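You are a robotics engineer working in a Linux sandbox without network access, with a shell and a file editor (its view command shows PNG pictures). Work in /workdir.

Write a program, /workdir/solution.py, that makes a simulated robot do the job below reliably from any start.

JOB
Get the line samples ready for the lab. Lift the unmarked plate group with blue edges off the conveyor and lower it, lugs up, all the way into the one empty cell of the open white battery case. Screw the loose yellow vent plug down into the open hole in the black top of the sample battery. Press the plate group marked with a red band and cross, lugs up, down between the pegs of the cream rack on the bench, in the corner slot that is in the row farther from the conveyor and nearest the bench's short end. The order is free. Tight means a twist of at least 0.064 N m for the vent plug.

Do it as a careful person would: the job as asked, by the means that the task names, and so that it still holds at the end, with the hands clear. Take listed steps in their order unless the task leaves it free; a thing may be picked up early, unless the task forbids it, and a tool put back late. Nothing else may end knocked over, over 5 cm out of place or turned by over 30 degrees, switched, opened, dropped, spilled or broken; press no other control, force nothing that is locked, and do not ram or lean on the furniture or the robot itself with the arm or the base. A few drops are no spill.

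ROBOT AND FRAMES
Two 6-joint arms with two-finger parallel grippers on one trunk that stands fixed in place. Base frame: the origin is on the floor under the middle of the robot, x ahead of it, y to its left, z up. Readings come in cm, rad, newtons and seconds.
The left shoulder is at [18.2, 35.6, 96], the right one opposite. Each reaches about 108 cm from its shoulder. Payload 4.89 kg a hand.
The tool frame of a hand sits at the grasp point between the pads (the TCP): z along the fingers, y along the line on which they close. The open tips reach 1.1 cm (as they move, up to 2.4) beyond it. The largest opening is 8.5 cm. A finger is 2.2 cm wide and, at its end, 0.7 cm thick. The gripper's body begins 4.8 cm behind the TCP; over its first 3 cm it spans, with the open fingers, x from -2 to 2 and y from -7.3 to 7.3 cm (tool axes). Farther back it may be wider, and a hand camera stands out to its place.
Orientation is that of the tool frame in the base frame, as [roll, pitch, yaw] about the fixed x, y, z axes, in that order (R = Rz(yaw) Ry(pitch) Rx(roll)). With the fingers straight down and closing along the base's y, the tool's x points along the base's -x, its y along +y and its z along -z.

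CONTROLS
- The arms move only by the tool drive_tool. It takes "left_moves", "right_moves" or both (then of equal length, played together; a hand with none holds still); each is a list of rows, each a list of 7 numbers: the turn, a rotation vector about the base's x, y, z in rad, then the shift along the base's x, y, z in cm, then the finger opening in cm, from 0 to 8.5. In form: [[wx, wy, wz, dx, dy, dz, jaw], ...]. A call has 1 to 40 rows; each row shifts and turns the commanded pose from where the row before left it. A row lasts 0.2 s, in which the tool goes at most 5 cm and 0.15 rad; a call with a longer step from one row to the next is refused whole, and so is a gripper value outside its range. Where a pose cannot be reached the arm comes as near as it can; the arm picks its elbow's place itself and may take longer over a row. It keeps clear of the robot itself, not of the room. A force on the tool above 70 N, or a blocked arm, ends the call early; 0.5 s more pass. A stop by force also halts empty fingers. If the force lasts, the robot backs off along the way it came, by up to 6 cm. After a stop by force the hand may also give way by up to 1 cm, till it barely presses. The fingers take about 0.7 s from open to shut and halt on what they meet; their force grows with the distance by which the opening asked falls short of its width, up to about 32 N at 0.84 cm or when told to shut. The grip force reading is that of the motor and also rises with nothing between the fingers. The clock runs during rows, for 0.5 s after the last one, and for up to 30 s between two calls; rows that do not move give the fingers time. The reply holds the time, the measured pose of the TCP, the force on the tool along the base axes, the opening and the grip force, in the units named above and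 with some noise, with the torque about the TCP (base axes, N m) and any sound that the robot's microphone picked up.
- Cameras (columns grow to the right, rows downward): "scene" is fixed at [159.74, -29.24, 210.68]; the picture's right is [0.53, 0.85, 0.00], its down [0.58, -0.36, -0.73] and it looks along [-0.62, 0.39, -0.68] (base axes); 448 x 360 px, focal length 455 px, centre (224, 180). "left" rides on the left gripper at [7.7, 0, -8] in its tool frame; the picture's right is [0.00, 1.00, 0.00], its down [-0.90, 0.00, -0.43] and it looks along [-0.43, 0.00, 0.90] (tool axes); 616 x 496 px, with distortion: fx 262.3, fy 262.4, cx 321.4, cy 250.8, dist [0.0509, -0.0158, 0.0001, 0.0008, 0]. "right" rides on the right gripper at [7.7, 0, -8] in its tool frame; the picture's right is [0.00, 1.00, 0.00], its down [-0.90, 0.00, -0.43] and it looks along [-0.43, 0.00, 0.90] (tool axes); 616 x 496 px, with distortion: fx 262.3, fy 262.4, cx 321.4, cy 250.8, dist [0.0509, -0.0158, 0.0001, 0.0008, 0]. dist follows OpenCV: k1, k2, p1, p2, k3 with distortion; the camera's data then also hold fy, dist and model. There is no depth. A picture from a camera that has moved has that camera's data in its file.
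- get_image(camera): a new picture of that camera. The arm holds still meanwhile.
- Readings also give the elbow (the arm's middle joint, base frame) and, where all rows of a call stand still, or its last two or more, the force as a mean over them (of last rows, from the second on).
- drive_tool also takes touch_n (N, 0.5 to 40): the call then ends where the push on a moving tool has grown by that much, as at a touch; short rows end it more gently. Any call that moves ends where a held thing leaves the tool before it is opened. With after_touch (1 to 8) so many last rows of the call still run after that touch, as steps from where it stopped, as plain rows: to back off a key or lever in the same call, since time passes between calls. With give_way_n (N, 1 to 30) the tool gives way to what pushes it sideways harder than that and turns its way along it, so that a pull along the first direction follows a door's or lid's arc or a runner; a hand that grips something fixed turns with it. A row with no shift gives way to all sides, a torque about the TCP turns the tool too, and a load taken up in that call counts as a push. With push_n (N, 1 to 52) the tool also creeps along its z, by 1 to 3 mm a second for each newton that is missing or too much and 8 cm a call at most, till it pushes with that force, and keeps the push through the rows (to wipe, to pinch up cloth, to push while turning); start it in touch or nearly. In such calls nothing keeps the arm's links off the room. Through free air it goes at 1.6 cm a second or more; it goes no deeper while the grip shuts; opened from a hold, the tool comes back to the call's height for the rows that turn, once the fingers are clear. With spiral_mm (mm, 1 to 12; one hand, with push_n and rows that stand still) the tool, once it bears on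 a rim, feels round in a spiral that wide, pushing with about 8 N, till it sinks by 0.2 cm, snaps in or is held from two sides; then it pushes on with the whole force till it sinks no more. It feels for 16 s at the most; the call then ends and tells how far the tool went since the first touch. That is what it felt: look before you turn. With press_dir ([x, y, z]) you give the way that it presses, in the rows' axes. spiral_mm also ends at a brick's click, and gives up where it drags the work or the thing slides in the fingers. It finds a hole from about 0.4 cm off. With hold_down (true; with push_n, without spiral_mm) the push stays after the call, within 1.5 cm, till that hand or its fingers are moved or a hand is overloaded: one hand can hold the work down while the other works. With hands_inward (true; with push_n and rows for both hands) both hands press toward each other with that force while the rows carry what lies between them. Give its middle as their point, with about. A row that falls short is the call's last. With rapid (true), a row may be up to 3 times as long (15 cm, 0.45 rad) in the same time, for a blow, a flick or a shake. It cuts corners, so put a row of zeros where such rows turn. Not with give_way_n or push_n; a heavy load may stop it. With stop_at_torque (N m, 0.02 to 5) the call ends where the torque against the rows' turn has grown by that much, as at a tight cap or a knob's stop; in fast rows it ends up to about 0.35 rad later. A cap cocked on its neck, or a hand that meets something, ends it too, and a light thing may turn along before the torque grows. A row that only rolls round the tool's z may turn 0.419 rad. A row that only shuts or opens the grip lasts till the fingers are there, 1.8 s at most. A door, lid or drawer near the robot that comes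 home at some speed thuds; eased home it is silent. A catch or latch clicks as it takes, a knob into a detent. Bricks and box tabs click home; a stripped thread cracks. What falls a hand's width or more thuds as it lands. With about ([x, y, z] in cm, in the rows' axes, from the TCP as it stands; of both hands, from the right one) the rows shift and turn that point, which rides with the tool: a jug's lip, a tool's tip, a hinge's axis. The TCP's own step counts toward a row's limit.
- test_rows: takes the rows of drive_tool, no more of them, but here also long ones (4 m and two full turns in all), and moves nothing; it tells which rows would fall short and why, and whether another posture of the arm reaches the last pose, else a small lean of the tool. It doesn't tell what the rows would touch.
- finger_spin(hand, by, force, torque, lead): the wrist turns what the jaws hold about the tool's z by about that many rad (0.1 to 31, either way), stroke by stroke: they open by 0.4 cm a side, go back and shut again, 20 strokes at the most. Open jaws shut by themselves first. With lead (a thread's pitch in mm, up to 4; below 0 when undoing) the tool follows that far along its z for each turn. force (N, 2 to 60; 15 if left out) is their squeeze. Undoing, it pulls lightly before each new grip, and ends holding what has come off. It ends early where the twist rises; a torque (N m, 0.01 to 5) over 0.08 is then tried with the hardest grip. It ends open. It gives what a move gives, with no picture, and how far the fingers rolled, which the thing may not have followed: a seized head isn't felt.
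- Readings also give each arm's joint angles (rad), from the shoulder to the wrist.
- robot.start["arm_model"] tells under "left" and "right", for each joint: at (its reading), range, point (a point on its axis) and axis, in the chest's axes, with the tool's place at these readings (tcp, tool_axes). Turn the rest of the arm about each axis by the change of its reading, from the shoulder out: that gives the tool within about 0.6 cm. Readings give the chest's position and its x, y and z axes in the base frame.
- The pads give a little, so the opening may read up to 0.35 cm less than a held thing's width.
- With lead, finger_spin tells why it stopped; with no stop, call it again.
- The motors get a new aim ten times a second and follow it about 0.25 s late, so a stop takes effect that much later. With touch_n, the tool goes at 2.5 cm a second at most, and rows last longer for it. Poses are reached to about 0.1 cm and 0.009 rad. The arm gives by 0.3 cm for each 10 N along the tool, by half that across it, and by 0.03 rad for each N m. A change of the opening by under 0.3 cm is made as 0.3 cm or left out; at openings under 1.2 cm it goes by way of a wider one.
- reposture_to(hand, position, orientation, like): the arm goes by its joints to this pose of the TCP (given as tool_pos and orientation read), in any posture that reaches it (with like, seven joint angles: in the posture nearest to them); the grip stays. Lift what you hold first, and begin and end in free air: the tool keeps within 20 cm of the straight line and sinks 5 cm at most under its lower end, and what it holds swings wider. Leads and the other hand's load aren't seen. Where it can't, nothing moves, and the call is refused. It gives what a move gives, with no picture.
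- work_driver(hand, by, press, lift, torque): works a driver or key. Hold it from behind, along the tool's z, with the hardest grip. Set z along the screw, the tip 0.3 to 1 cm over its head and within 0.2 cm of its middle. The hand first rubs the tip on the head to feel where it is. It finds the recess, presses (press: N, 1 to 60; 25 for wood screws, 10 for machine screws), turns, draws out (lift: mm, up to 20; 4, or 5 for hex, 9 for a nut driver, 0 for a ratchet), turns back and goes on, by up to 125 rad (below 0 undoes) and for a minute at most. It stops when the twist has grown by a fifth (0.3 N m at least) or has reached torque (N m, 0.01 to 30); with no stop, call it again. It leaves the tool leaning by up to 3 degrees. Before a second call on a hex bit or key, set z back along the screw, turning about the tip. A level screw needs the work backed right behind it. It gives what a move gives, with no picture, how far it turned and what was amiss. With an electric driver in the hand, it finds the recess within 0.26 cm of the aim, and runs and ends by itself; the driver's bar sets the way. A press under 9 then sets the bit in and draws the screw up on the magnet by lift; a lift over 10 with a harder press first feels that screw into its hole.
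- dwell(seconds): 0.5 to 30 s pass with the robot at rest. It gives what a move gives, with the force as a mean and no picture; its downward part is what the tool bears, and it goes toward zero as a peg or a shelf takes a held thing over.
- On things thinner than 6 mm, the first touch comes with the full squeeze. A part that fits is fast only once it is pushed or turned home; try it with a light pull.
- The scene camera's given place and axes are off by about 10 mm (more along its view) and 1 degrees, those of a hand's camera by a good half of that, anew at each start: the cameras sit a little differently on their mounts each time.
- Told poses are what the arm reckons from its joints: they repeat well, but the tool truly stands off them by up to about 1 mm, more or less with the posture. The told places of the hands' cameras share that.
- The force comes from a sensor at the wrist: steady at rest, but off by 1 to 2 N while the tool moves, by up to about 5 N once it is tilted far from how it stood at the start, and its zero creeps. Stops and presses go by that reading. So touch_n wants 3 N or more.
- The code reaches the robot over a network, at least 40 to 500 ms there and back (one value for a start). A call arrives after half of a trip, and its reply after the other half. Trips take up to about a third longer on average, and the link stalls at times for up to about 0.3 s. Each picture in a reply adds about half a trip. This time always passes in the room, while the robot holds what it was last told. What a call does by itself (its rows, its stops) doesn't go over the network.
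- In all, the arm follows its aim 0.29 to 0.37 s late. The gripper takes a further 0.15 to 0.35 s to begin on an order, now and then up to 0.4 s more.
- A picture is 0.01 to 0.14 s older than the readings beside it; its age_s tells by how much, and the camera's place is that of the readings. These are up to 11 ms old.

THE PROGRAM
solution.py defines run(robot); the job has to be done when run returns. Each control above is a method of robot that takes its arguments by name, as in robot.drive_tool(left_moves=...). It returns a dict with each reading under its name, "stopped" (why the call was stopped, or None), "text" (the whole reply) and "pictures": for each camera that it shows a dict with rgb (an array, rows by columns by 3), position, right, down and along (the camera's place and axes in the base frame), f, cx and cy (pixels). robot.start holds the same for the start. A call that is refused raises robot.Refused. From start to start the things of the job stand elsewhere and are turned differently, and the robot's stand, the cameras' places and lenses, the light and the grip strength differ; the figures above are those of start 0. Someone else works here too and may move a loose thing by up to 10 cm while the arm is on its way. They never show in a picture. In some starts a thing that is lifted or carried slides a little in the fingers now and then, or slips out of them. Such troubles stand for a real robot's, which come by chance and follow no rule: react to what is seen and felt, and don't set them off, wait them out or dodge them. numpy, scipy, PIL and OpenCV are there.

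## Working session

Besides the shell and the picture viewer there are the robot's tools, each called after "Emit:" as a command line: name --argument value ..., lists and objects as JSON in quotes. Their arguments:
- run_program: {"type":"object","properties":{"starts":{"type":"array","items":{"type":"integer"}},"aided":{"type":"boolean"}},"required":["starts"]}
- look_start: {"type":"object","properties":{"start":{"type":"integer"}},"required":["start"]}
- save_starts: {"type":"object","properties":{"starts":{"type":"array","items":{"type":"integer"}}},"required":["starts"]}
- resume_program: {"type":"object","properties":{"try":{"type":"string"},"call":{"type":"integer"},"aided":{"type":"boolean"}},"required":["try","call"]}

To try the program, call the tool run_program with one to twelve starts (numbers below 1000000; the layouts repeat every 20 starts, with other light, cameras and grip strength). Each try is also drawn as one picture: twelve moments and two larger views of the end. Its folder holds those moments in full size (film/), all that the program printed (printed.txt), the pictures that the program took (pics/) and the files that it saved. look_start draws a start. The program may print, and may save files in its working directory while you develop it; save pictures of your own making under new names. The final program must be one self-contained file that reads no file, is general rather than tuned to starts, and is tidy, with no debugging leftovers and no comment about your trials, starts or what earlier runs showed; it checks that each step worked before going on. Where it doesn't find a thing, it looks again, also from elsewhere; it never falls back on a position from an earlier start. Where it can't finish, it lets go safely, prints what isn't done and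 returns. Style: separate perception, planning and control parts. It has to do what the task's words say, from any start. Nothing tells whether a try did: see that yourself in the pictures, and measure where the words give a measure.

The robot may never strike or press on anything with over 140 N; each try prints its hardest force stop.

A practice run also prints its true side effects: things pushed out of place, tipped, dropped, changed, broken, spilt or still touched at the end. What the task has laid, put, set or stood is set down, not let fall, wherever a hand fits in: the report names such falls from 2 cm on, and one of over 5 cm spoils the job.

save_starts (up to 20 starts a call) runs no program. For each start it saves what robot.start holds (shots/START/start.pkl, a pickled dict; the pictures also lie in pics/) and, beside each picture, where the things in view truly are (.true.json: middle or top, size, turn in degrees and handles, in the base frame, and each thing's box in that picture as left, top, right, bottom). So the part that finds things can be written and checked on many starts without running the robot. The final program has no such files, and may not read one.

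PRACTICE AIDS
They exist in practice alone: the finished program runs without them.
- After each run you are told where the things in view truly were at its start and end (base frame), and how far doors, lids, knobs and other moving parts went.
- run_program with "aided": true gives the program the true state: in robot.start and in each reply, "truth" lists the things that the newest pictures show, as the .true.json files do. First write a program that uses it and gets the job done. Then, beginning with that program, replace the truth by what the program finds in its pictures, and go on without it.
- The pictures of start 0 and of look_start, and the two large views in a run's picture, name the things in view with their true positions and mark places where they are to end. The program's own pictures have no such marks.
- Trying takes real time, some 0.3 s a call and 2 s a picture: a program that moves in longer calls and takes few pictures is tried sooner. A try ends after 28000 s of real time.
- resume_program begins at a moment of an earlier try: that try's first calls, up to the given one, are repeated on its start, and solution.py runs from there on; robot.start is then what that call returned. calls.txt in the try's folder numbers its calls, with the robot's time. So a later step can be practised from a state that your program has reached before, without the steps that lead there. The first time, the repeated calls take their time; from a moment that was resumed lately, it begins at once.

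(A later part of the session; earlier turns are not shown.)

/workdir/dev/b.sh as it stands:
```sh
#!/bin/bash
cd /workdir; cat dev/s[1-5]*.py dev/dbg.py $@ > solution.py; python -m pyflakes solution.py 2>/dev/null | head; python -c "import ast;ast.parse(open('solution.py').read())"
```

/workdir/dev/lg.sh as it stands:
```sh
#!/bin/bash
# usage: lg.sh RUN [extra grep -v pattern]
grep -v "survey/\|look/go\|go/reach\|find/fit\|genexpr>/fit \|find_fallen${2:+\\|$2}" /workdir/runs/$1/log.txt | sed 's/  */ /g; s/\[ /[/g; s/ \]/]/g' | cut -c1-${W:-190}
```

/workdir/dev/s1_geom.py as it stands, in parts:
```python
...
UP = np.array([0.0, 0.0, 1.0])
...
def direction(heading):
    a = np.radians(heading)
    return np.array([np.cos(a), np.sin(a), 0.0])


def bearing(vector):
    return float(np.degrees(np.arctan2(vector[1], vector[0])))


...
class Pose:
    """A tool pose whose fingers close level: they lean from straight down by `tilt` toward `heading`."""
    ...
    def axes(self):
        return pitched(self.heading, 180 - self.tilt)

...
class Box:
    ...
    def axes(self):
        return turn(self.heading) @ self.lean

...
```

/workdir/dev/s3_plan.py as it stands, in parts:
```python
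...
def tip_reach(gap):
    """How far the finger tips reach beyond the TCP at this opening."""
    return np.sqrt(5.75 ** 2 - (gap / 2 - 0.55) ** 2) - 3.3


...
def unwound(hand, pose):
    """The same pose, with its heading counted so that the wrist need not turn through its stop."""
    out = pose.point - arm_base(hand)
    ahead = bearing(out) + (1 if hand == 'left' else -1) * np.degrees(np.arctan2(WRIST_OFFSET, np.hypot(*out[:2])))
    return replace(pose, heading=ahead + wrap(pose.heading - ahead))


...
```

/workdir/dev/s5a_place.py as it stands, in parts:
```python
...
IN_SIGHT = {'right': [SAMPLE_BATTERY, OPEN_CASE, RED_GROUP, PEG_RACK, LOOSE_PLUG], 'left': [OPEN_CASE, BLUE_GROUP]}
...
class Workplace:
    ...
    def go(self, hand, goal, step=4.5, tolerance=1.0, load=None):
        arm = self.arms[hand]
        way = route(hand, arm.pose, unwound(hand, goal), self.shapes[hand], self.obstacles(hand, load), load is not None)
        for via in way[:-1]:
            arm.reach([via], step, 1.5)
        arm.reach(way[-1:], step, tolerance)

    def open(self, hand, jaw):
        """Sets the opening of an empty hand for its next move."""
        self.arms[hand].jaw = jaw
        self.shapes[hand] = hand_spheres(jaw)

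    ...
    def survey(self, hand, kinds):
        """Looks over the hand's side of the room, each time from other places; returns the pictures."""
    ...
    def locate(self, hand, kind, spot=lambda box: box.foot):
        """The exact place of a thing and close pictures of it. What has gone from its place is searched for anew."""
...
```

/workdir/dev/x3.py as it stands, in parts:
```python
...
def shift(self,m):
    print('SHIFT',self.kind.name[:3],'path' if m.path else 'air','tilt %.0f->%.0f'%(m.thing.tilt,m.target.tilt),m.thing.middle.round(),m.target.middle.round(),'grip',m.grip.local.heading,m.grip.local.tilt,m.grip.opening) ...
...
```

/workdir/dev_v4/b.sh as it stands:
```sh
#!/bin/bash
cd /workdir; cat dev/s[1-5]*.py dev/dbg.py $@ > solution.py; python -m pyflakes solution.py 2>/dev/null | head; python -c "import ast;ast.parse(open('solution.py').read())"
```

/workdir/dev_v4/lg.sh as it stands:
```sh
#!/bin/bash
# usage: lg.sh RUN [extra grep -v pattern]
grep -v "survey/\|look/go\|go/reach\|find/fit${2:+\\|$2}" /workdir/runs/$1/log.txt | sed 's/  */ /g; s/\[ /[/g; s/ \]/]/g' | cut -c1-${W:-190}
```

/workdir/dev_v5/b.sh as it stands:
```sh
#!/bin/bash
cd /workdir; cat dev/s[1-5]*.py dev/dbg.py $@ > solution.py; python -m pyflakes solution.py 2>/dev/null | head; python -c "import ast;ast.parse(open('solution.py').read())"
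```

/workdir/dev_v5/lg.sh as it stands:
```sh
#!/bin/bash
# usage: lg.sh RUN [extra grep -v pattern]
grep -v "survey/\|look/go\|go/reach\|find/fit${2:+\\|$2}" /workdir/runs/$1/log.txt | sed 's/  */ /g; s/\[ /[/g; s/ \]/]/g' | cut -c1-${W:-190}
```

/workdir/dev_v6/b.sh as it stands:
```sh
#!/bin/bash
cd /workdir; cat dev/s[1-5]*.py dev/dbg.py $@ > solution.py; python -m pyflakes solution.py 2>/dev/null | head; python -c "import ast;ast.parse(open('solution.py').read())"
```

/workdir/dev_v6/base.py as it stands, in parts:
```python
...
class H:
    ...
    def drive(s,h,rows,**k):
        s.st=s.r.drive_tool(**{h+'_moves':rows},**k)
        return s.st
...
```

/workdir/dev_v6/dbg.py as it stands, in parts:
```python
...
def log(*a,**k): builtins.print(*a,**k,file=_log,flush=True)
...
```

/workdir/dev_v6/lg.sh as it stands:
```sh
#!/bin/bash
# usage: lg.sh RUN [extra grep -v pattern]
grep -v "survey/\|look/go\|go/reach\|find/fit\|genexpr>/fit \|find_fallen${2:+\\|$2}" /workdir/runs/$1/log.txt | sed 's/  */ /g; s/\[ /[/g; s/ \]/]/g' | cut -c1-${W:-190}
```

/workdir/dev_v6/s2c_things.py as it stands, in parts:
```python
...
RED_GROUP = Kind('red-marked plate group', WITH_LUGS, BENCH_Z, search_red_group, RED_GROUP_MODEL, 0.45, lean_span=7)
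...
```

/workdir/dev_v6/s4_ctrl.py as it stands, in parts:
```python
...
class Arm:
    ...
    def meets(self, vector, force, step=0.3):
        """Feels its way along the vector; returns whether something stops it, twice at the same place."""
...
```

```bash
cd /workdir; W=200 dev/lg.sh 032_start98 "screw/\|grip/drive" | sed -n 1,110p
```

```text
 fit refit/fit [12, 13] [79.56 -39.86 90.] -45.0 pitch -0.0 moved [0. -0.04 0.] 0.64/0.54/413 ERR dry sampl [0.09 -0.01 0.05] -0.0 tilt 0
 fit refit/fit [14, 15] [66.52 -8.48 90.] 0.0 pitch -0.0 moved [-0.04 -0.02 0.] 0.86/0.86/48 ERR vent plug [0.02 0.02 0.] -45.0 tilt 0
 fit confirm/fit [16] [66.48 -8.48 90.] 0.0 pitch -0.0 moved [-0.04 0. 0.] 0.89/0.89/24 ERR vent plug [-0.02 0.02 0.] -45.0 tilt 0
#38 97 r take/meets/shift [66.54 -8.49 92.56] 89/-0.1 F [0.5 0.6 0.4] T [-0.1 0.08 0.03] g 4.72 0.1 {'touch_n': 6} 
#39 99 r bring/take/grip [66.54 -8.49 92.55] 89/-0.1 F [0.3 0.7 0.5] T [-0.1 0.04 0.03] g 2.69 42.7 
#40 104 r bring/lift/move [66.58 -8.43 113.52] 89/0.1 F [0.4 0.3 -0.1] T [-0.05 0.07 0.01] g 2.69 42.8 
 fit confirm/fit [17] [79.46 -39.87 90.] -44.9 pitch -0.0 moved [-0.06 -0.07 0.] 0.58/0.28/128 ERR dry sampl [0.02 -0.07 0.05] 0.1 tilt 0
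#43 108 r bring/reach/move [73.09 -30.23 111.77] 45/0.0 F [-0.4 0.2 0.] T [-0.03 -0.03 0.04] g 2.69 42.5 
#44 112 r bring/meets/shift [73.07 -30.22 110.31] 45/-0.1 F [-2.5 1.6 1.2] T [-0.13 0.14 0.04] g 2.69 43.3 {'touch_n': 4} TOUCH
#45 113 r bring/meets/shift [73.07 -30.22 110.31] 45/-0.1 F [-2.2 1.5 1.] T [-0.11 0.15 0.06] g 2.69 43.1 {'touch_n': 4} TOUCH
#47 119 r work/screw [73.08 -30.24 110.22] -25/-0.3 F [-3.5 1. -1.] T [0.02 0.04 0.03] g 2.69 42.7 
#49 125 r work/screw [73.11 -30.27 110.35] 44/-0.4 F [-2.8 1.1 0.8] T [-0.08 -0.02 -0.02] g 3.63 0.0 
#51 132 r work/screw [73.1 -30.23 110.16] -25/-0.4 F [-3.7 2.1 0.1] T [-0.15 0.18 0.04] g 2.69 33.1 
#53 139 r work/screw [73.13 -30.24 110.31] 45/-0.4 F [-2.8 0.5 1.] T [-0.03 0.07 -0.05] g 3.67 0.0 
#55 145 r work/screw [73.12 -30.25 110.29] -25/-0.4 F [-0.9 0.5 0.2] T [-0.11 0. 0.04] g 2.69 32.7 
#57 152 r work/screw [73.15 -30.26 110.34] 44/-0.4 F [-2.6 1.3 0.4] T [-0.11 0.03 -0.03] g 3.63 0.1 
#59 158 r work/screw [73.14 -30.27 110.27] -25/-0.2 F [-0.4 0. 0.2] T [-0.06 -0.03 0.39] g 2.69 34.0 
#61 164 r work/screw [73.12 -30.24 110.33] 44/-0.4 F [-2.5 1.5 0.8] T [-0.12 0.06 -0.06] g 3.67 0.1 
#63 171 r work/screw [73.15 -30.28 110.32] -25/-0.2 F [-0.5 -0.5 0.2] T [-0.06 -0.04 0.42] g 2.69 34.2 
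#65 175 r let_go/let_go/grip [73.15 -30.27 110.32] -25/-0.2 F [0.2 0.4 -0.3] T [-0.05 0.03 0.] g 3.67 0.1 
#66 176 r let_go/back_off/move [73.15 -30.29 114.26] -25/-0.2 F [-0.2 0.8 0.2] T [-0.09 -0.01 0.02] g 3.67 0.0 
 fit refit/fit [18, 19] [79.54 -39.88 90.] -45.0 pitch -0.0 moved [0. -0.02 0.] 0.70/0.64/389 ERR dry sampl [0.09 -0.03 0.05] -0.0 tilt 0
 fit refit/fit [20, 21] [101.46 -5.6 90.] 45.4 pitch -0.0 moved [-0.06 0.04 0.] 0.50/0.34/279 
 fit refit/fit [22, 23] [51.93 -0.4 90.] 45.4 pitch -0.0 moved [0. 0.02 0.] 0.71/0.58/273 ERR red-cross [0.02 -0.02 0.05] 0.4 tilt 0
 fit confirm/fit [24] [51.96 -0.43 90.] 45.2 pitch -0.0 moved [0. -0.04 0.] 0.66/0.60/136 ERR red-cross [0.02 -0.06 0.05] 0.2 tilt 0
#81 200 r take/meets/shift [52.14 -0.15 100.9] 46/20.0 F [0.1 0.3 -0.2] T [-0.04 0.01 0.01] g 6.99 0.2 {'touch_n': 6} 
#82 202 r work/take/grip [52.16 -0.15 100.89] 46/20.1 F [2.3 1.8 -0.2] T [0.01 -0.17 -0.01] g 3.99 41.7 
#83 206 r work/lift/move [52.18 -0.21 110.68] 46/20.1 F [0.7 0.1 -13.] T [0.05 0. 0.] g 3.97 40.2 
PRINT Trying to press the red-marked plate group into the rack: the right hand stopped in row 9 (right hand): the held thing left the tool; the commanded pose is now the measured one.
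#85 210 r recover/grip [68.72 -12.63 110.71] 45/19.7 F [0.3 0.2 0.] T [-0.03 0.04 0.01] g 0.0 32.1 
#86 212 r recover/let_go/grip [68.72 -12.63 110.71] 45/19.7 F [-0.1 0.2 0.] T [-0.03 -0.01 -0.01] g 6.99 0.0 
#87 214 r recover/move [68.7 -12.6 117.67] 45/19.6 F [0.1 0.7 -0.7] T [-0.09 0.02 -0.05] g 6.99 0.1 
 fit refit/fit [30, 31] [65.06 -12.6 91.78] -138.4 pitch 2.4 moved [0.06 0.52 -0.] 0.55/0.27/244 ERR red-cross [0.01 0.16 -0.34] -0.4 tilt 90
PRINT Trying to press the red-marked plate group into the rack: no grip reaches the red-marked plate group as it stands or lies.
#103 286 r recover/grip [68.64 -21.05 113.86] 18/10.2 F [0. 0.2 0.3] T [-0.06 0.02 0.01] g 6.99 0.0 
#104 287 r recover/let_go/grip [68.64 -21.05 113.86] 18/10.2 F [0.2 0.2 0.] T [-0.06 0.03 0.] g 6.99 0.0 
 fit refit/fit [32, 33] [65.09 -12.65 91.91] -138.4 pitch 0.2 moved [0.01 -0.13 0.06] 0.57/0.36/245 ERR red-cross [0.01 0. -0.28] -0.4 tilt 90
PRINT Trying to press the red-marked plate group into the rack: no grip reaches the red-marked plate group as it stands or lies.
#110 302 r recover/grip [68.76 -21.09 113.74] 18/10.0 F [0.1 -0.2 0.3] T [-0.01 0.02 0.04] g 6.99 0.1 
#111 304 r recover/let_go/grip [68.76 -21.09 113.73] 18/10.0 F [0.2 0.1 0.3] T [-0.05 0.05 0.03] g 6.99 0.1 
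 fit refit/fit [34, 35] [65.43 -13.03 91.99] -138.4 pitch -0.7 moved [0. -0.08 0.5] 0.58/0.54/246 ERR red-cross [0.01 -0.08 0.22] -0.4 tilt 90
PRINT Trying to press the red-marked plate group into the rack: no grip reaches the red-marked plate group as it stands or lies.
#117 323 r recover/grip [68.8 -21.05 113.87] 18/10.2 F [0.1 0. -0.3] T [-0.02 0.01 0.] g 6.99 0.0 
#118 324 r recover/let_go/grip [68.8 -21.05 113.87] 18/10.2 F [-0.1 0.1 -0.2] T [-0.03 -0.01 -0.01] g 6.99 0.0 
 fit refit/fit [36, 37] [65.48 -13.15 92.06] 41.7 pitch 1.1 moved [-0.04 0.07 0.13] 0.59/0.50/246 ERR red-cross [-0.05 0.1 0.35] -0.3 tilt 90
PRINT Trying to press the red-marked plate group into the rack: no grip reaches the red-marked plate group as it stands or lies.
#125 341 r recover/grip [69.04 -21.45 113.91] 18/10.1 F [0.1 0.3 0.5] T [-0.05 0.05 0.] g 6.99 0.1 
#126 343 r recover/let_go/grip [69.04 -21.45 113.91] 18/10.1 F [0. 0.1 0.2] T [-0.02 0.02 0.01] g 6.99 0.1 
 fit refit/fit [38, 39] [78.14 15.78 90.] 45.0 pitch -0.0 moved [-0. -0.02 0.] 0.82/0.52/524 ERR empty bat [0.02 -0.05 0.] 0.0 tilt 0
 fit refit/fit [40, 41] [111.04 50.63 92.] 45.4 pitch -0.0 moved [-0.16 0.06 0.] 0.84/0.83/298 ERR plate gro [0.05 -0.01 0.05] 0.4 tilt 0
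 fit confirm/fit [42] [111.06 50.56 92.] 45.0 pitch -0.0 moved [-0.04 -0.07 0.] 0.87/0.83/155 ERR plate gro [0.01 -0.07 0.05] 0.0 tilt 0
#138 365 l take/meets/shift [107.07 46.69 104.48] 42/49.8 F [4.7 -2.1 0.1] T [0.16 0.47 0.45] g 7.03 0.1 {'touch_n': 6} 
#139 367 l shift/take/grip [107.05 46.65 104.57] 42/49.9 F [1.8 -0.6 1.5] T [0.19 0.41 0.54] g 3.8 41.7 
#140 370 l prepare/shift/move [103.54 43.27 104.83] 42/40.6 F [7.5 7.1 7.6] T [0.54 0.23 0.59] g 3.8 40.8 {'touch_n': 30} 
#141 373 l shift/let_go/grip [103.53 43.27 104.83] 42/40.6 F [4.5 -0.8 -0.5] T [0.13 0.5 0.28] g 7.08 0.0 
#142 375 l let_go/back_off/move [102.93 42.37 109.26] 41/39.6 F [4.5 -1.5 -0.5] T [0.19 0.47 0.3] g 7.08 0.1 
 fit refit/fit [43, 44] [107.66 46.84 92.] 41.0 pitch -0.0 moved [-0.03 -0.43 0.] 0.83/0.80/298 ERR plate gro [0.01 -0.08 0.05] -1.0 tilt 0
 fit confirm/fit [45] [107.64 46.89 92.] 41.7 pitch -0.0 moved [0.02 0.04 0.] 0.86/0.82/107 ERR plate gro [0.03 -0.04 0.05] -0.3 tilt 0
#149 384 l take/meets/shift [106.91 46.17 104.66] 41/49.7 F [4.8 -1.6 -0.5] T [0.17 0.44 0.42] g 7.08 0.0 {'touch_n': 6} 
#150 386 l work/take/grip [106.87 46.26 104.67] 41/49.8 F [6.9 1.5 1.8] T [0.25 0.74 0.46] g 3.89 41.7 
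#151 388 l work/lift/move [105.74 45.01 109.62] 41/50.0 F [5. -1.4 -0.8] T [0.18 0.44 0.37] g 0.0 34.0 stopped in row 7 (left hand): the held thing left the tool; the commanded pose is now the 
PRINT Trying to lower the blue-edged plate group into the case: the left hand stopped in row 7 (left hand): the held thing left the tool; the commanded pose is now the measured one.
#152 390 l recover/recover/grip [105.73 45.01 109.61] 41/49.9 F [5.1 -1.5 -0.7] T [0.19 0.44 0.39] g 0.0 34.5 
#153 392 l recover/let_go/grip [105.73 45.01 109.61] 41/49.9 F [5.3 -1.7 -1.] T [0.22 0.45 0.42] g 7.08 0.1 
#154 394 l recover/recover/move [102.95 42.49 116.64] 41/49.7 F [4.8 -1.4 -0.9] T [0.18 0.42 0.37] g 7.08 0.1 
 fit refit/fit [51, 52] [107.03 46.61 92.04] 42.8 pitch -0.2 moved [-0. 0. 0.03] 0.84/0.82/298 ERR plate gro [0. -0.01 0.09] -0.2 tilt 0
 fit confirm/fit [53] [107.22 46.33 92.27] 40.0 pitch 0.0 moved [-0.04 -0.34 0.23] 0.81/0.76/106 ERR plate gro [-0.01 -0.32 0.32] -3.0 tilt 0
#171 447 l take/meets/shift [106.15 45.9 104.85] 43/50.2 F [5. -2.5 0.1] T [0.22 0.51 0.5] g 7.08 0.1 {'touch_n': 6} 
#172 450 l work/take/grip [106.16 45.88 104.84] 43/50.2 F [5.7 -2.2 0.] T [0.2 0.45 0.5] g 3.8 42.6 
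#173 456 l work/lift/move [99.23 39.44 122.47] 43/50.1 F [5. -1.7 -12.] T [0.07 0.6 0.44] g 3.8 42.7 
 fit fit_held/<genexpr> [54, 55, 56] [79.67 17.42 109.53] -45.1 pitch 0.4 moved [-0.05 -0.04 -0.43] 0.70/0.68/351 ERR plate gro [0.02 0.01 -0.32] -0.1 tilt 0
 fit fit_held/<genexpr> [54, 55, 56] [79.67 17.42 109.53] -45.1 pitch 0.4 moved [-0.05 -0.04 0.57] 0.70/0.68/351 ERR plate gro [0.02 0.01 -0.32] -0.1 tilt 0
 fit fit_held/<genexpr> [54, 55, 56] [79.66 17.41 107.99] -45.1 pitch 0.4 moved [-0.05 -0.05 0.03] 0.55/0.50/364 ERR plate gro [0.03 0.01 -1.86] -0.1 tilt 0
 fit fit_held/<genexpr> [54, 55, 56] [79.62 17.44 105.89] -45.1 pitch 0.7 moved [-0.09 -0.06 -1.07] 0.45/0.41/369 
 fit confirm/fit [54, 55] [78.1 15.73 90.] 45.2 pitch -0.0 moved [-0.07 0. 0.] 0.86/0.83/289 ERR empty bat [-0.05 -0.05 0.] 0.2 tilt 0
#181 472 l enter/reach/move [78.89 18.15 122.65] -45/50.2 F [0.8 -0.5 -15.6] T [-0.17 -0.08 -0.04] g 3.8 42.8 
#182 476 l enter/meets/shift [78.91 18.14 117.15] -45/50.1 F [1.2 0.3 -14.4] T [-0.12 0.04 -0.1] g 3.8 43.0 {'touch_n': 3.5} 
#183 481 l work/meets/shift [78.88 18.12 109.04] -45/50.1 F [1.2 0.3 -15.3] T [-0.22 -0.03 -0.09] g 3.8 42.8 {'touch_n': 10} 
#185 487 r feel_top/meets/shift [82.16 13.73 113.65] 45/34.9 F [0.6 -0.6 -0.6] T [0.08 -0.02 0.] g 0.0 34.2 {'touch_n': 3} TOUCH
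#186 488 r feel_top/meets/shift [82.15 13.72 113.52] 45/34.9 F [0.2 0. -0.7] T [0.08 -0.03 0.] g 0.0 34.3 {'touch_n': 3} TOUCH
#187 489 r take_lug/feel_top/shift [82.15 13.69 115.99] 45/34.9 F [0.6 0.2 -1.2] T [0.02 -0.01 -0.02] g 0.0 34.3 
#188 490 r take_lug/reach/move [82.2 13.73 114.55] 45/34.9 F [0.5 0.4 -0.7] T [-0.03 0. -0.03] g 3.0 0.1 
#189 492 r take_lug/reach/move [82.21 13.64 114.37] 46/35.1 F [1. 0.6 -1.2] T [-0.03 0.04 0.01] g 3.0 0.2 
#190 493 r take_lug/meets/shift [82.24 13.71 112.4] 46/35.1 F [0.9 0.3 -1.1] T [0. 0.04 0.01] g 3.0 0.0 {'touch_n': 5} 
#191 496 r hand_over/take_lug/grip [82.17 13.78 112.37] 45/35.1 F [1.2 0. -0.5] T [0.11 0.15 0.02] g 1.2 43.2 
#192 498 l hand_over/let_go/grip [78.88 18.2 108.69] -44/49.8 F [1.1 0.1 -2.8] T [-0.25 -0.11 -0.09] g 5.56 0.1 
#193 500 l let_go/back_off/move [74.53 22.35 113.86] -44/49.8 F [1.3 -0.2 -3.] T [-0.24 -0.12 -0.09] g 5.56 0.0 
#194 501 r work/hand_over/shift [82.05 13.94 111.1] 45/35.0 F [-0.2 1.3 -6.4] T [-0.23 -0.12 -0.04] g 1.2 42.5 
#195 504 r work/hand_over/shift [82.06 13.84 106.95] 45/35.5 F [3.1 -0.9 4.5] T [0.08 0.23 0.03] g 1.2 42.9 {'touch_n': 14} 
#196 507 r hand_over/free_second_hand/grip [81.95 13.98 107.02] 45/35.5 F [-2.2 3.3 -1.8] T [0.08 0.05 0.01] g 1.6 0.0 
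#197 508 r hand_over/free_second_hand/shift [81.95 13.87 110.34] 45/35.4 F [1. 0. -1.] T [0.04 0.06 0.] g 1.68 0.0 
 fit refit/fit [57, 58] [78.17 15.78 90.] 45.0 pitch -0.0 moved [0.02 -0.02 0.] 0.82/0.60/515 ERR empty bat [0.04 -0.07 0.] 0.0 tilt 0
#205 534 r feel_top/meets/shift [82.32 13.74 108.1] 45/30.6 F [0.9 -0.3 0.8] T [0.02 0.09 0.05] g 0.0 34.5 {'touch_n': 10} TOUCH
#206 535 r feel_top/meets/shift [82.32 13.73 108.1] 45/30.4 F [0.8 0.4 1.2] T [-0.03 0.08 0.01] g 0.0 33.0 {'touch_n': 10} TOUCH
#207 537 r check/feel_top/shift [82.33 13.73 110.54] 45/30.4 F [0.7 0.4 -0.7] T [-0.03 0.04 -0.02] g 0.0 34.2 
 fit refit/fit [59, 60] [65.55 -13.22 92.14] 41.7 pitch 2.1 moved [-0. 0.08 0.09] 0.57/0.44/231 ERR red-cross [-0.05 0.18 0.44] -0.3 tilt 90
PRINT Trying to press the red-marked plate group into the rack: no grip reaches the red-marked plate group as it stands or lies.
#213 553 r recover/grip [70.62 -21.07 110.2] 18/10.0 F [-0.1 0.8 0.3] T [-0.11 0.02 -0.01] g 0.0 34.5 
#214 556 r recover/let_go/grip [70.62 -21.07 110.2] 18/10.0 F [0.1 0.3 0.2] T [-0.03 0.03 0.] g 6.99 0.0 
 fit refit/fit [61, 62] [65.51 -13.17 92.1] 41.9 pitch 2.4 moved [0. -0.04 -0.06] 0.59/0.49/244 ERR red-cross [-0.02 0.14 0.38] -0.1 tilt 90
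PRINT Trying to press the red-marked plate group into the rack: no grip reaches the red-marked plate group as it stands or lies.
#221 581 r recover/grip [69.14 -21.7 114.09] 18/9.9 F [-0.2 0.4 0.4] T [-0.07 0. 0.] g 6.99 0.0 
#222 583 r recover/let_go/grip [69.14 -21.7 114.09] 18/9.9 F [0. 0.6 0.6] T [-0.1 0.02 0.] g 6.99 0.1 
 fit refit/fit [63, 64] [65.52 -13.24 92.11] 41.9 pitch 1.9 moved [-0.04 0. 0.06] 0.59/0.49/246 ERR red-cross [-0.06 0.17 0.44] -0.1 tilt 90
PRINT Trying to press the red-marked plate group into the rack: no grip reaches the red-marked plate group as it stands or lies.
#229 602 r recover/grip [69.16 -21.59 113.94] 18/9.8 F [-0.7 0.8 0.3] T [-0.11 -0.06 -0.02] g 6.99 0.1 
#230 604 r recover/let_go/grip [69.16 -21.59 113.94] 18/9.8 F [-0.7 0.6 0.7] T [-0.1 -0.05 -0.01] g 6.99 0.0 
 fit refit/fit [65, 66] [65.5 -13.17 92.11] 41.7 pitch 2.4 moved [0.04 0. -0.06] 0.59/0.49/244 ERR red-cross [-0.05 0.17 0.38] -0.3 tilt 90
PRINT Trying to press the red-marked plate group into the rack: no grip reaches the red-marked plate group as it stands or lies.
#237 621 r recover/grip [69.13 -21.6 114.04] 18/9.9 F [0.1 0.6 0.4] T [-0.11 0.02 -0.01] g 6.99 0.1 
```

View /workdir/runs/032_start98/film.png

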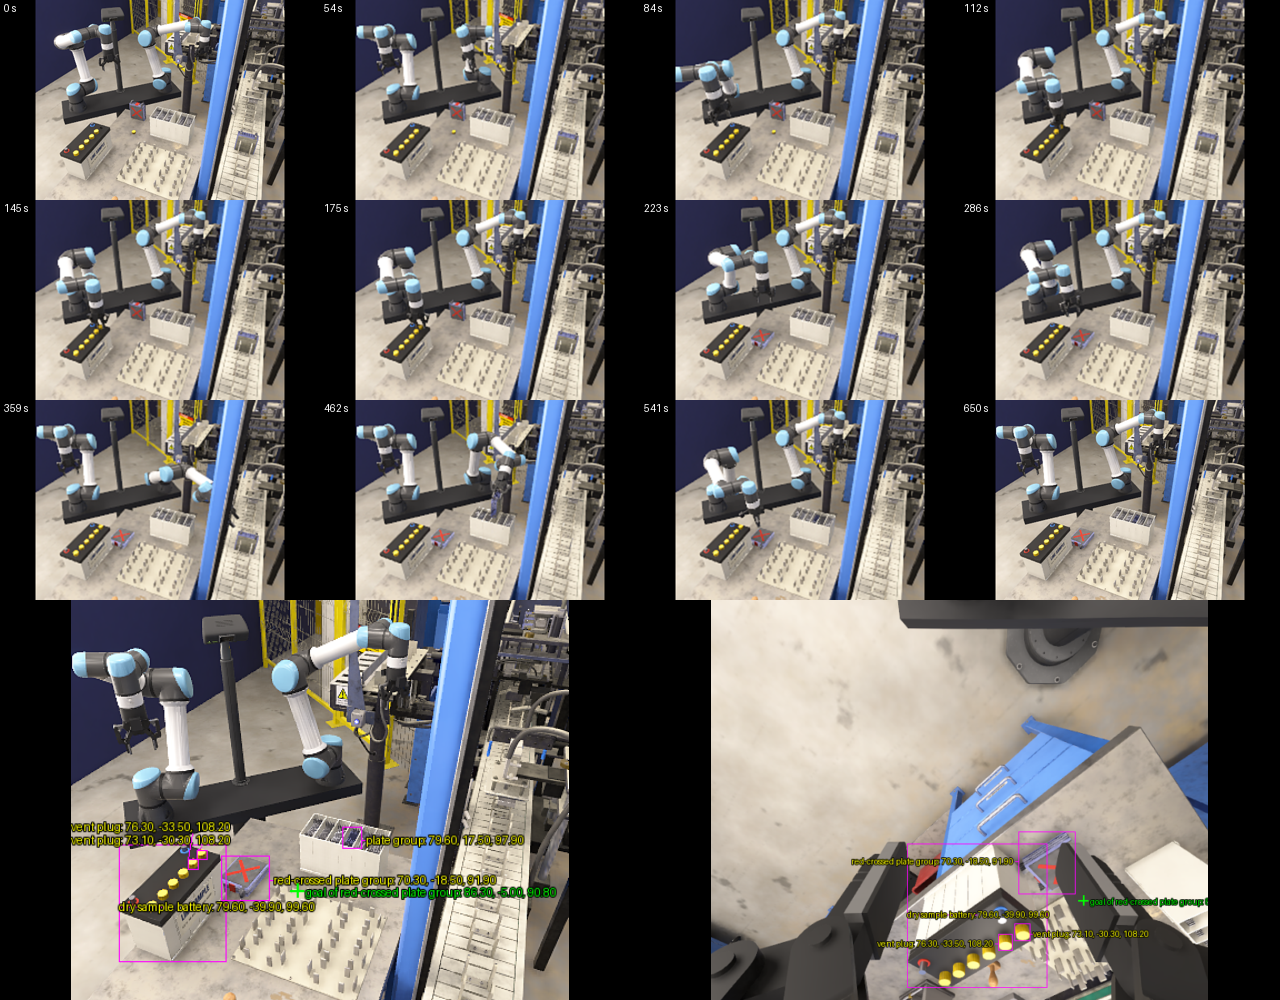

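```bash
cd /workdir; cat > dev/x4.py <<'E'

def _r(robot):
    place = Workplace(robot)
    place.survey('right', IN_SIGHT['right'])
    g,_ = place.locate('right', RED_GROUP)
    arm = place.arms['right']
    log('group', g.middle, g.axes)
    for force, head in ((15,135),(30,45),(45,135)):
        place.open('right', 5)
        top = g.middle + 1.9*UP
        p = Pose(top + (tip_reach(5)+3)*UP, bearing(g.axes[:,0]), 0)
        p = min((unwound('right', replace(p, heading=p.heading+k)) for k in (0,180)), key=lambda p: abs(p.heading-20))
        place.go('right', p, tolerance=0.2, load=RED_GROUP)
        arm.meets(-5*UP, 5)
        arm.drive(np.zeros((3,3)), np.zeros((3,3)), push_n=force)
        for k in range(2):
            arm.shift(2*direction(head), 0.4, push_n=force)
        arm.shift(5*UP)
        g,_ = place.locate('right', RED_GROUP)
        log('group', g.middle, g.axes)
E
dev/b.sh dev/x4.py; grep -n "" runs/032_start98/calls.txt | sed -n 84,90p | cut -c1-150; cat dev/s2d_fallen.py
```

```text
84:84 208.5 s drive_tool
85:85 210.1 s drive_tool
86:86 212.5 s drive_tool
87:87 214.1 s drive_tool
88:88 215.8 s drive_tool
89:89 215.9 s get_image
90:90 218.4 s drive_tool
# ======================================================================================================
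# Perception: things that have fallen
# ======================================================================================================

class Space:
    """A block of the room above the bench, without what the known things fill."""
    CELL = 0.7

    def __init__(self, views, screens, low=(25, -70), high=(125, 80)):
        self.views, self.screens, self.low = views, screens, np.array([*low, BENCH_Z - 2])
        ranges = (np.arange(a, b, self.CELL) for a, b in zip(self.low, [*high, BENCH_Z + 36]))
        self.grid = np.stack(np.meshgrid(*ranges, indexing='ij'), -1)
        self.empty = np.all([screen.distance(self.grid) > 0.3 for screen in screens], axis=0)

    def evidence(self, layer):
        """High where many of the pictures show a colour."""
        total = 0
        for view in self.views:
            pixels = view.project(self.grid)
            total = total + view.sees(pixels) * sample(relief(view.layer(layer), cv2.MORPH_DILATE, 5), pixels)
        return gaussian_filter((total / len(self.views)) ** 2 * self.empty, 1.0, mode='constant')

    def values(self, evidence, points):
        cells = ((points - self.low) / self.CELL + 0.5).astype(np.intp)
        return evidence.ravel()[np.ravel_multi_index(np.moveaxis(cells, -1, 0), evidence.shape, mode='clip')]

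    def peaks(self, evidence, count):
        tops = (evidence == maximum_filter(evidence, 5)) & (evidence > 0.2 * evidence.max())
        return self.grid[tops][np.argsort(-evidence[tops])[:count]]


def climb(rate, middles, random):
    """Poses (middles, axes) that `rate` likes, the best first: random ones at the given middles, bettered step by step."""
    axes = Rotation.random(len(middles), random).as_matrix()
    kept = np.argsort(-rate(middles, axes))[:150]
    middles, axes = middles[kept], axes[kept]
    for spread in np.repeat([2.0, 1.4, 1.0, 0.6, 0.3], 3):
        steps = spread * random.normal(size=(40, 6)) * (np.arange(40) > 0)[:, None]
        near = middles[:, None] + steps[:, :3], axes[:, None] @ Rotation.from_rotvec(0.14 * steps[:, 3:]).as_matrix()
        rates = rate(*near)
        middles, axes = (each[np.arange(len(kept)), rates.argmax(1)] for each in near)
    order = np.argsort(-rates.max(1))
    return middles[order], axes[order]


def find_fallen_group(kind, space):
    """A plate group in any attitude, or None. One that rests on a face is preferred to one that leans."""
    marks = [(space.evidence(layer), np.vstack([part.points[::3] for part in kind.model if part.layer == layer]) - kind.size[2] / 2 * UP)
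             for layer in ('violet', 'red') if any(part.layer == layer for part in kind.model)]

    def rate(middles, axes):
        sunk = BENCH_Z - 0.7 - middles[..., 2] + np.abs(axes[..., 2, :]) @ (kind.size - LUG_HEIGHT * UP) / 2
        return sum(space.values(evidence, middles[..., None, :] + points @ axes.swapaxes(-1, -2)).mean(-1)
                   for evidence, points in marks) - 0.02 * sunk.clip(0)

    def fit(box, turns):
        return fit_edges(space.views, kind.model, box.foot, box.axes, np.r_[1.4, 1.4, 1.4, turns], space.screens)

    random, boxes = np.random.default_rng(0), []
    blobs = space.peaks(gaussian_filter(sum(evidence for evidence, _ in marks), 5, mode='constant'), 3)
    for blob in blobs:
        for middle, axes in zip(*climb(rate, blob + random.normal(0, 3.5, (20000, 3)), random)):
            box = Box.around(middle, axes, kind.size)
            if all(np.linalg.norm(box.foot - known.foot) > 2.5 or abs(box.axes[:, 0] @ known.axes[:, 0]) < 0.95 for known in boxes):
                boxes.append(box)
    boxes = sorted(boxes, key=lambda box: -rate(box.middle, box.axes))[:12]
    leaning = sorted((fit(box, [10, 10, 10]) for box in boxes), key=lambda fit: -fit.score)[:3]
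    rated = []
    for box in (each.box(kind.size) for each in leaning):
        upright = np.eye(3)[np.abs(box.axes[2]).argmax()]
        righting = Rotation.align_vectors([UP], [box.axes @ upright * np.sign(box.axes[2] @ upright)])[0]
        rated += [(1.0, fit(box, [6, 6, 6])), (1.1, fit(Box.around(box.middle, righting.as_matrix() @ box.axes, kind.size), 6 * upright))]
    return kind.best(rated)


def with_open_end_as_foot(plug, views):
    """The plug is a cap, dull inside. An end that no picture shows counts as half as bright as its wall."""
    def shine(point, outward):
        seen = [(view, view.project(point)) for view in views if outward @ (view.place - point) > 0.2 * np.linalg.norm(view.place - point)]
        return [sample(view.layer('yellow') * view.layer('light'), pixel) for view, pixel in seen if view.sees(pixel)]

    axis = plug.axes[:, 2]
    wall = shine(plug.middle + (PLUG_RADIUS * UP if abs(axis[2]) < 0.5 else 0.8 * UP + 1.2 * END), UP) or [0.0]
    foot, top = (np.mean(shine(plug.middle + side * axis * PLUG_HEIGHT / 2, side * axis) or 0.5 * np.mean(wall)) for side in (-1, 1))
    return plug if foot < top else Box.around(plug.middle, plug.axes * [-1, 1, -1], plug.size)


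def find_fallen_plug(kind, space):
    """The vent plug on an end or on its side, or None."""
    attitudes = [(np.eye(3), 0)] + [(pitched(heading, 90), 20) for heading in range(0, 180, 30)]
    boxes = [(Box.around(peak, axes, kind.size), swing) for peak in space.peaks(space.evidence('yellow'), 6) for axes, swing in attitudes]
    plug = kind.best((1.0, fit_edges(space.views, kind.model, box.foot, box.axes, [1.2, 1.2, 1.2, swing, 0, 0], space.screens))
                     for box, swing in boxes)
    return plug and with_open_end_as_foot(plug, space.views)


def find_fallen(kind, space):
    return (find_fallen_plug if kind is LOOSE_PLUG else find_fallen_group)(kind, space)
```

Emit:
resume_program --try "032_start98" --call 87 --aided true

```text
start 98: the program crashed; ended at 407 s after 60 calls; force stops 0; side effects: none; picture: runs/033_start98/film.png
truly, at the start (base frame, cm): plate group middle [111.0, 50.6, 99.5], turned 45.0 degrees; dry sample battery middle [79.5, -39.8, 99.6], turned -135.0 degrees; red-crossed plate group middle [51.9, -0.4, 97.5], turned 45.0 degrees; fourth rack slot top [86.3, -5.0, 90.8], turned 45.0 degrees
truly, at the end (base frame, cm): plate group middle [111.0, 50.6, 99.5], turned 45.0 degrees; dry sample battery middle [79.6, -39.9, 99.6], turned -135.0 degrees; red-crossed plate group middle [70.2, -18.4, 91.9], turned 41.0 degrees; fourth rack slot top [86.3, -5.0, 90.8], turned 45.0 degrees; vent plug middle [73.1, -30.3, 108.2], turned 91.0 degrees; vent plug middle [76.3, -33.5, 108.2], turned -135.0 degrees; white plate group middle [70.1, 7.8, 97.9], turned 135.0 degrees; vent plug middle [79.5, -36.7, 108.2], turned -135.0 degrees; white plate group middle [73.3, 11.0, 97.9], turned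 135.0 degrees; vent plug middle [82.7, -39.9, 108.2], turned -135.0 degrees; white plate group middle [76.5, 14.2, 97.9], turned 135.0 degrees; empty battery case middle [78.1, 15.8, 98.0], turned 135.0 degrees; vent plug middle [85.9, -43.1, 108.2], turned -135.0 degrees; vent plug middle [89.2, -46.4, 108.2], turned -135.0 degrees; white plate group middle [82.9, 20.6, 97.9], turned 135.0 degrees; white plate group middle [86.1, 23.8, 97.9], turned 135.0 degrees
truly, parts that move: tamper foot slides from 0 (shut) to 28 (open) mm: -0 at the start, -0 to -0 on the way, -0 at the end; slat belt slides from 0 (shut) to 520 (open) mm: -0 at the start, -0 to -0 on the way, -0 at the end; top bench drawer slides from 0 (shut) to 380 (open) mm: 0 at the start, 0 to 0 on the way, 0 at the end; middle bench drawer slides from 0 (shut) to 380 (open) mm: 0 at the start, 0 to 0 on the way, 0 at the end
Traceback (most recent call last):
  File "solution.py", line 2026, in run
    try: _r(robot)
         ~~^^^^^^^
  File "solution.py", line 2049, in _r
    arm.shift(5*UP)
    ~~~~~~~~~^^^^^^
  File "solution.py", line 1353, in shift
    return self.drive(np.zeros((count, 3)), np.tile(vector / count, (count, 1)), **options)
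           ~~~~~~~~~~^^^^^^^^^^^^^^^^^^^^^^^^^^^^^^^^^^^^^^^^^^^^^^^^^^^^^^^^^^^^^^^^^^^^^^
  File "solution.py", line 1328, in drive
    raise Trouble(f'the {self.hand} hand {stopped}')
<run_path>.Trouble: the right hand stopped in row 3 (right hand): the held thing left the tool; the commanded pose is now the measured one
```

```bash
cd /workdir; W=260 dev/lg.sh 033_start98 | head -60
```

```text
 fit refit/fit [24, 25] [65.42 -13.08 92.] -138.2 pitch -1.1 moved [0.01 0.29 0.46] 0.60/0.55/248 ERR red-cross [0.03 -0.05 0.26] -0.2 tilt 90
group [70.45 -18.71 91.94] [[0.75 0.02 0.67]
 [0.67 0.01 -0.75]
 [-0.02 1. -0.01]]
#55 399 r _r/meets/shift [70.43 -18.73 95.89] 42/-0.1 F [-0.4 0.8 1.6] T [-0.1 -0.03 0.02] g 5.04 0.2 {'touch_n': 5} TOUCH
#56 400 r _r/meets/shift [70.43 -18.73 95.89] 42/-0.1 F [-0.7 0.7 1.8] T [-0.08 -0.05 0.02] g 5.04 0.2 {'touch_n': 5} TOUCH
#57 402 r _r [70.42 -18.72 95.86] 42/-0.0 F [-3.4 0. 14.4] T [-0.03 0.09 0.04] g 5.08 2.4 {'push_n': 15} 
#58 404 r _r/shift [69.28 -17.47 95.81] 42/-0.0 F [4.3 -5.6 15.5] T [-0.46 -0.18 0.07] g 5.21 4.6 {'push_n': 15} 
#59 406 r _r/shift [67.82 -16. 95.83] 42/0.1 F [4.1 -4.1 15.] T [-0.45 -0.28 0.07] g 5.21 4.9 {'push_n': 15} 
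#60 407 r _r/shift [67.51 -15.82 96.68] 42/-0.1 F [-0.2 -0.1 0.2] T [0.02 -0.03 -0.01] g 5.04 0.0 stopped in row 3 (right hand): the held thing left the tool; the commanded pose is now the
Traceback (most recent call last):
 File "solution.py", line 2026, in run
 try: _r(robot)
 ~~^^^^^^^
 File "solution.py", line 2049, in _r
 arm.shift(5*UP)
 ~~~~~~~~~^^^^^^
 File "solution.py", line 1353, in shift
 return self.drive(np.zeros((count, 3)), np.tile(vector / count, (count, 1)), **options)
 ~~~~~~~~~~^^^^^^^^^^^^^^^^^^^^^^^^^^^^^^^^^^^^^^^^^^^^^^^^^^^^^^^^^^^^^^^^^^^^^^
 File "solution.py", line 1328, in drive
 raise Trouble(f'the {self.hand} hand {stopped}')
<run_path>.Trouble: the right hand stopped in row 3 (right hand): the held thing left the tool; the commanded pose is now the measured one
```

```bash
cd /workdir; sed -i 's/((15,135),(30,45),(45,135))/((30,135),(50,135))/; s/        arm.shift(5\*UP)/        with suppress(Trouble): arm.shift(1*UP)\n        arm.shift(5*UP)/' dev/x4.py; dev/b.sh dev/x4.py
```

```text
(no output)
```

Emit:
resume_program --try "032_start98" --call 87 --aided true

```text
start 98: the program crashed; ended at 417 s after 70 calls; force stops 1, the hardest at 70 N; side effects: group reject is still touched; picture: runs/034_start98/film.png
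truly, at the start (base frame, cm): plate group middle [111.0, 50.6, 99.5], turned 45.0 degrees; dry sample battery middle [79.5, -39.8, 99.6], turned -135.0 degrees; red-crossed plate group middle [51.9, -0.4, 97.5], turned 45.0 degrees; fourth rack slot top [86.3, -5.0, 90.8], turned 45.0 degrees
truly, at the end (base frame, cm): plate group middle [111.0, 50.6, 99.5], turned 45.0 degrees; dry sample battery middle [79.6, -39.9, 99.6], turned -135.0 degrees; red-crossed plate group middle [69.0, -17.0, 91.9], turned 41.0 degrees; fourth rack slot top [86.3, -5.0, 90.8], turned 45.0 degrees; vent plug middle [73.1, -30.3, 108.2], turned 91.0 degrees; vent plug middle [76.3, -33.5, 108.2], turned -135.0 degrees; white plate group middle [70.1, 7.8, 97.9], turned 135.0 degrees; vent plug middle [79.5, -36.7, 108.2], turned -135.0 degrees; white plate group middle [73.3, 11.0, 97.9], turned 135.0 degrees; vent plug middle [82.7, -39.9, 108.2], turned -135.0 degrees; white plate group middle [76.5, 14.2, 97.9], turned 135.0 degrees; empty battery case middle [78.1, 15.8, 98.0], turned 135.0 degrees; vent plug middle [85.9, -43.1, 108.2], turned -135.0 degrees; vent plug middle [89.2, -46.4, 108.2], turned -135.0 degrees; white plate group middle [82.9, 20.6, 97.9], turned 135.0 degrees; white plate group middle [86.1, 23.8, 97.9], turned 135.0 degrees
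truly, parts that move: top bench drawer slides from 0 (shut) to 380 (open) mm: 0 at the start, 0 to 0 on the way, 0 at the end
Traceback (most recent call last):
  File "solution.py", line 2026, in run
    try: _r(robot)
         ~~^^^^^^^
  File "solution.py", line 2048, in _r
    arm.shift(2*direction(head), 0.4, push_n=force)
    ~~~~~~~~~^^^^^^^^^^^^^^^^^^^^^^^^^^^^^^^^^^^^^^
  File "solution.py", line 1353, in shift
    return self.drive(np.zeros((count, 3)), np.tile(vector / count, (count, 1)), **options)
           ~~~~~~~~~~^^^^^^^^^^^^^^^^^^^^^^^^^^^^^^^^^^^^^^^^^^^^^^^^^^^^^^^^^^^^^^^^^^^^^^
  File "solution.py", line 1328, in drive
    raise Trouble(f'the {self.hand} hand {stopped}')
<run_path>.Trouble: the right hand stopped in row 6 (right hand): the force on the tool passed its limit at 70 N (the readings are from after the stop); the commanded pose is now the measured one
```

```bash
cd /workdir; W=200 dev/lg.sh 034_start98 | grep -v "^ \[" | head -40
```

```text
 fit refit/fit [24, 25] [65.43 -13.1 92.15] -138.3 pitch -1.9 moved [0.04 0.14 0.56] 0.59/0.52/248 ERR red-cross [0.05 -0.2 0.28] -0.3 tilt 90
group [70.45 -18.74 92.1] [[0.75 0.03 0.66]
#54 388 r _r/meets/shift [70.44 -18.73 95.88] 42/-0.1 F [-0.5 1.4 1.6] T [-0.18 -0.04 0.01] g 5.04 0.2 {'touch_n': 5} TOUCH
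#55 389 r _r/meets/shift [70.44 -18.74 95.88] 42/-0.1 F [-0.4 1.4 1.5] T [-0.16 -0.05 0.02] g 5.04 0.4 {'touch_n': 5} TOUCH
#56 390 r _r [70.42 -18.74 95.83] 42/0.1 F [-5.3 -0.3 28.2] T [-0.19 0.2 0.03] g 5.21 7.2 {'push_n': 30} 
#57 393 r _r/shift [69.43 -17.58 95.79] 42/0.4 F [7. -8.1 29.2] T [-0.81 -0.4 0.09] g 5.21 10.8 {'push_n': 30} 
#58 395 r _r/shift [68.09 -16.15 95.78] 42/0.4 F [8.4 -9.4 30.6] T [-0.84 -0.43 0.15] g 5.21 11.4 {'push_n': 30} 
#59 396 r _r/shift [67.75 -15.92 95.9] 42/0.2 F [0.5 -1.1 1.8] T [0.07 0. 0.01] g 4.87 0.0 stopped in row 2 (right hand): the held thing left the tool; the commanded pose is now the
#60 398 r _r/shift [67.73 -15.93 100.87] 42/0.3 F [-0.4 1.1 -0.7] T [-0.15 -0.04 -0.02] g 4.87 0.0 
 fit refit/fit [26, 27] [65.14 -12.78 92.19] 41.5 pitch 1.4 moved [-0.01 0.03 -0.43] 0.58/0.47/237 ERR red-cross [-0.06 0.22 0.41] 0.5 tilt 90
group [70.14 -18.44 92.11] [[0.75 0.02 0.66]
#66 409 r _r/meets/shift [70.16 -18.48 95.93] 41/-0.2 F [-0.4 0.3 1.7] T [-0.02 0.01 0.03] g 4.87 0.2 {'touch_n': 5} TOUCH
#67 411 r _r/meets/shift [70.15 -18.48 95.93] 41/-0.2 F [0.1 0.6 1.1] T [-0.07 0.02 0.02] g 4.87 0.1 {'touch_n': 5} TOUCH
#68 413 r _r [70.12 -18.47 95.82] 41/0.2 F [-5.7 -1.5 34.5] T [-0.08 0.4 -0.01] g 5.21 10.3 {'push_n': 50} 
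#69 415 r _r/shift [69.38 -17.48 95.66] 41/0.6 F [8.8 -12.4 48.7] T [-1.33 -0.71 0.09] g 5.35 18.1 {'push_n': 50} 
#70 417 r _r/shift [68.29 -16.36 95.86] 42/0.9 F [-3.8 1.2 8.2] T [0.02 0.21 0.] g 5.0 2.7 {'push_n': 50} stopped in row 6 (right hand): the force on the tool passed its limit at 70 N (the reading sto
Traceback (most recent call last):
 File "solution.py", line 2026, in run
 try: _r(robot)
 ~~^^^^^^^
 File "solution.py", line 2048, in _r
 arm.shift(2*direction(head), 0.4, push_n=force)
 ~~~~~~~~~^^^^^^^^^^^^^^^^^^^^^^^^^^^^^^^^^^^^^^
 File "solution.py", line 1353, in shift
 return self.drive(np.zeros((count, 3)), np.tile(vector / count, (count, 1)), **options)
 ~~~~~~~~~~^^^^^^^^^^^^^^^^^^^^^^^^^^^^^^^^^^^^^^^^^^^^^^^^^^^^^^^^^^^^^^^^^^^^^^
 File "solution.py", line 1328, in drive
 raise Trouble(f'the {self.hand} hand {stopped}')
<run_path>.Trouble: the right hand stopped in row 6 (right hand): the force on the tool passed its limit at 70 N (the readings are from after the stop); the commanded pose is now the measured one
```

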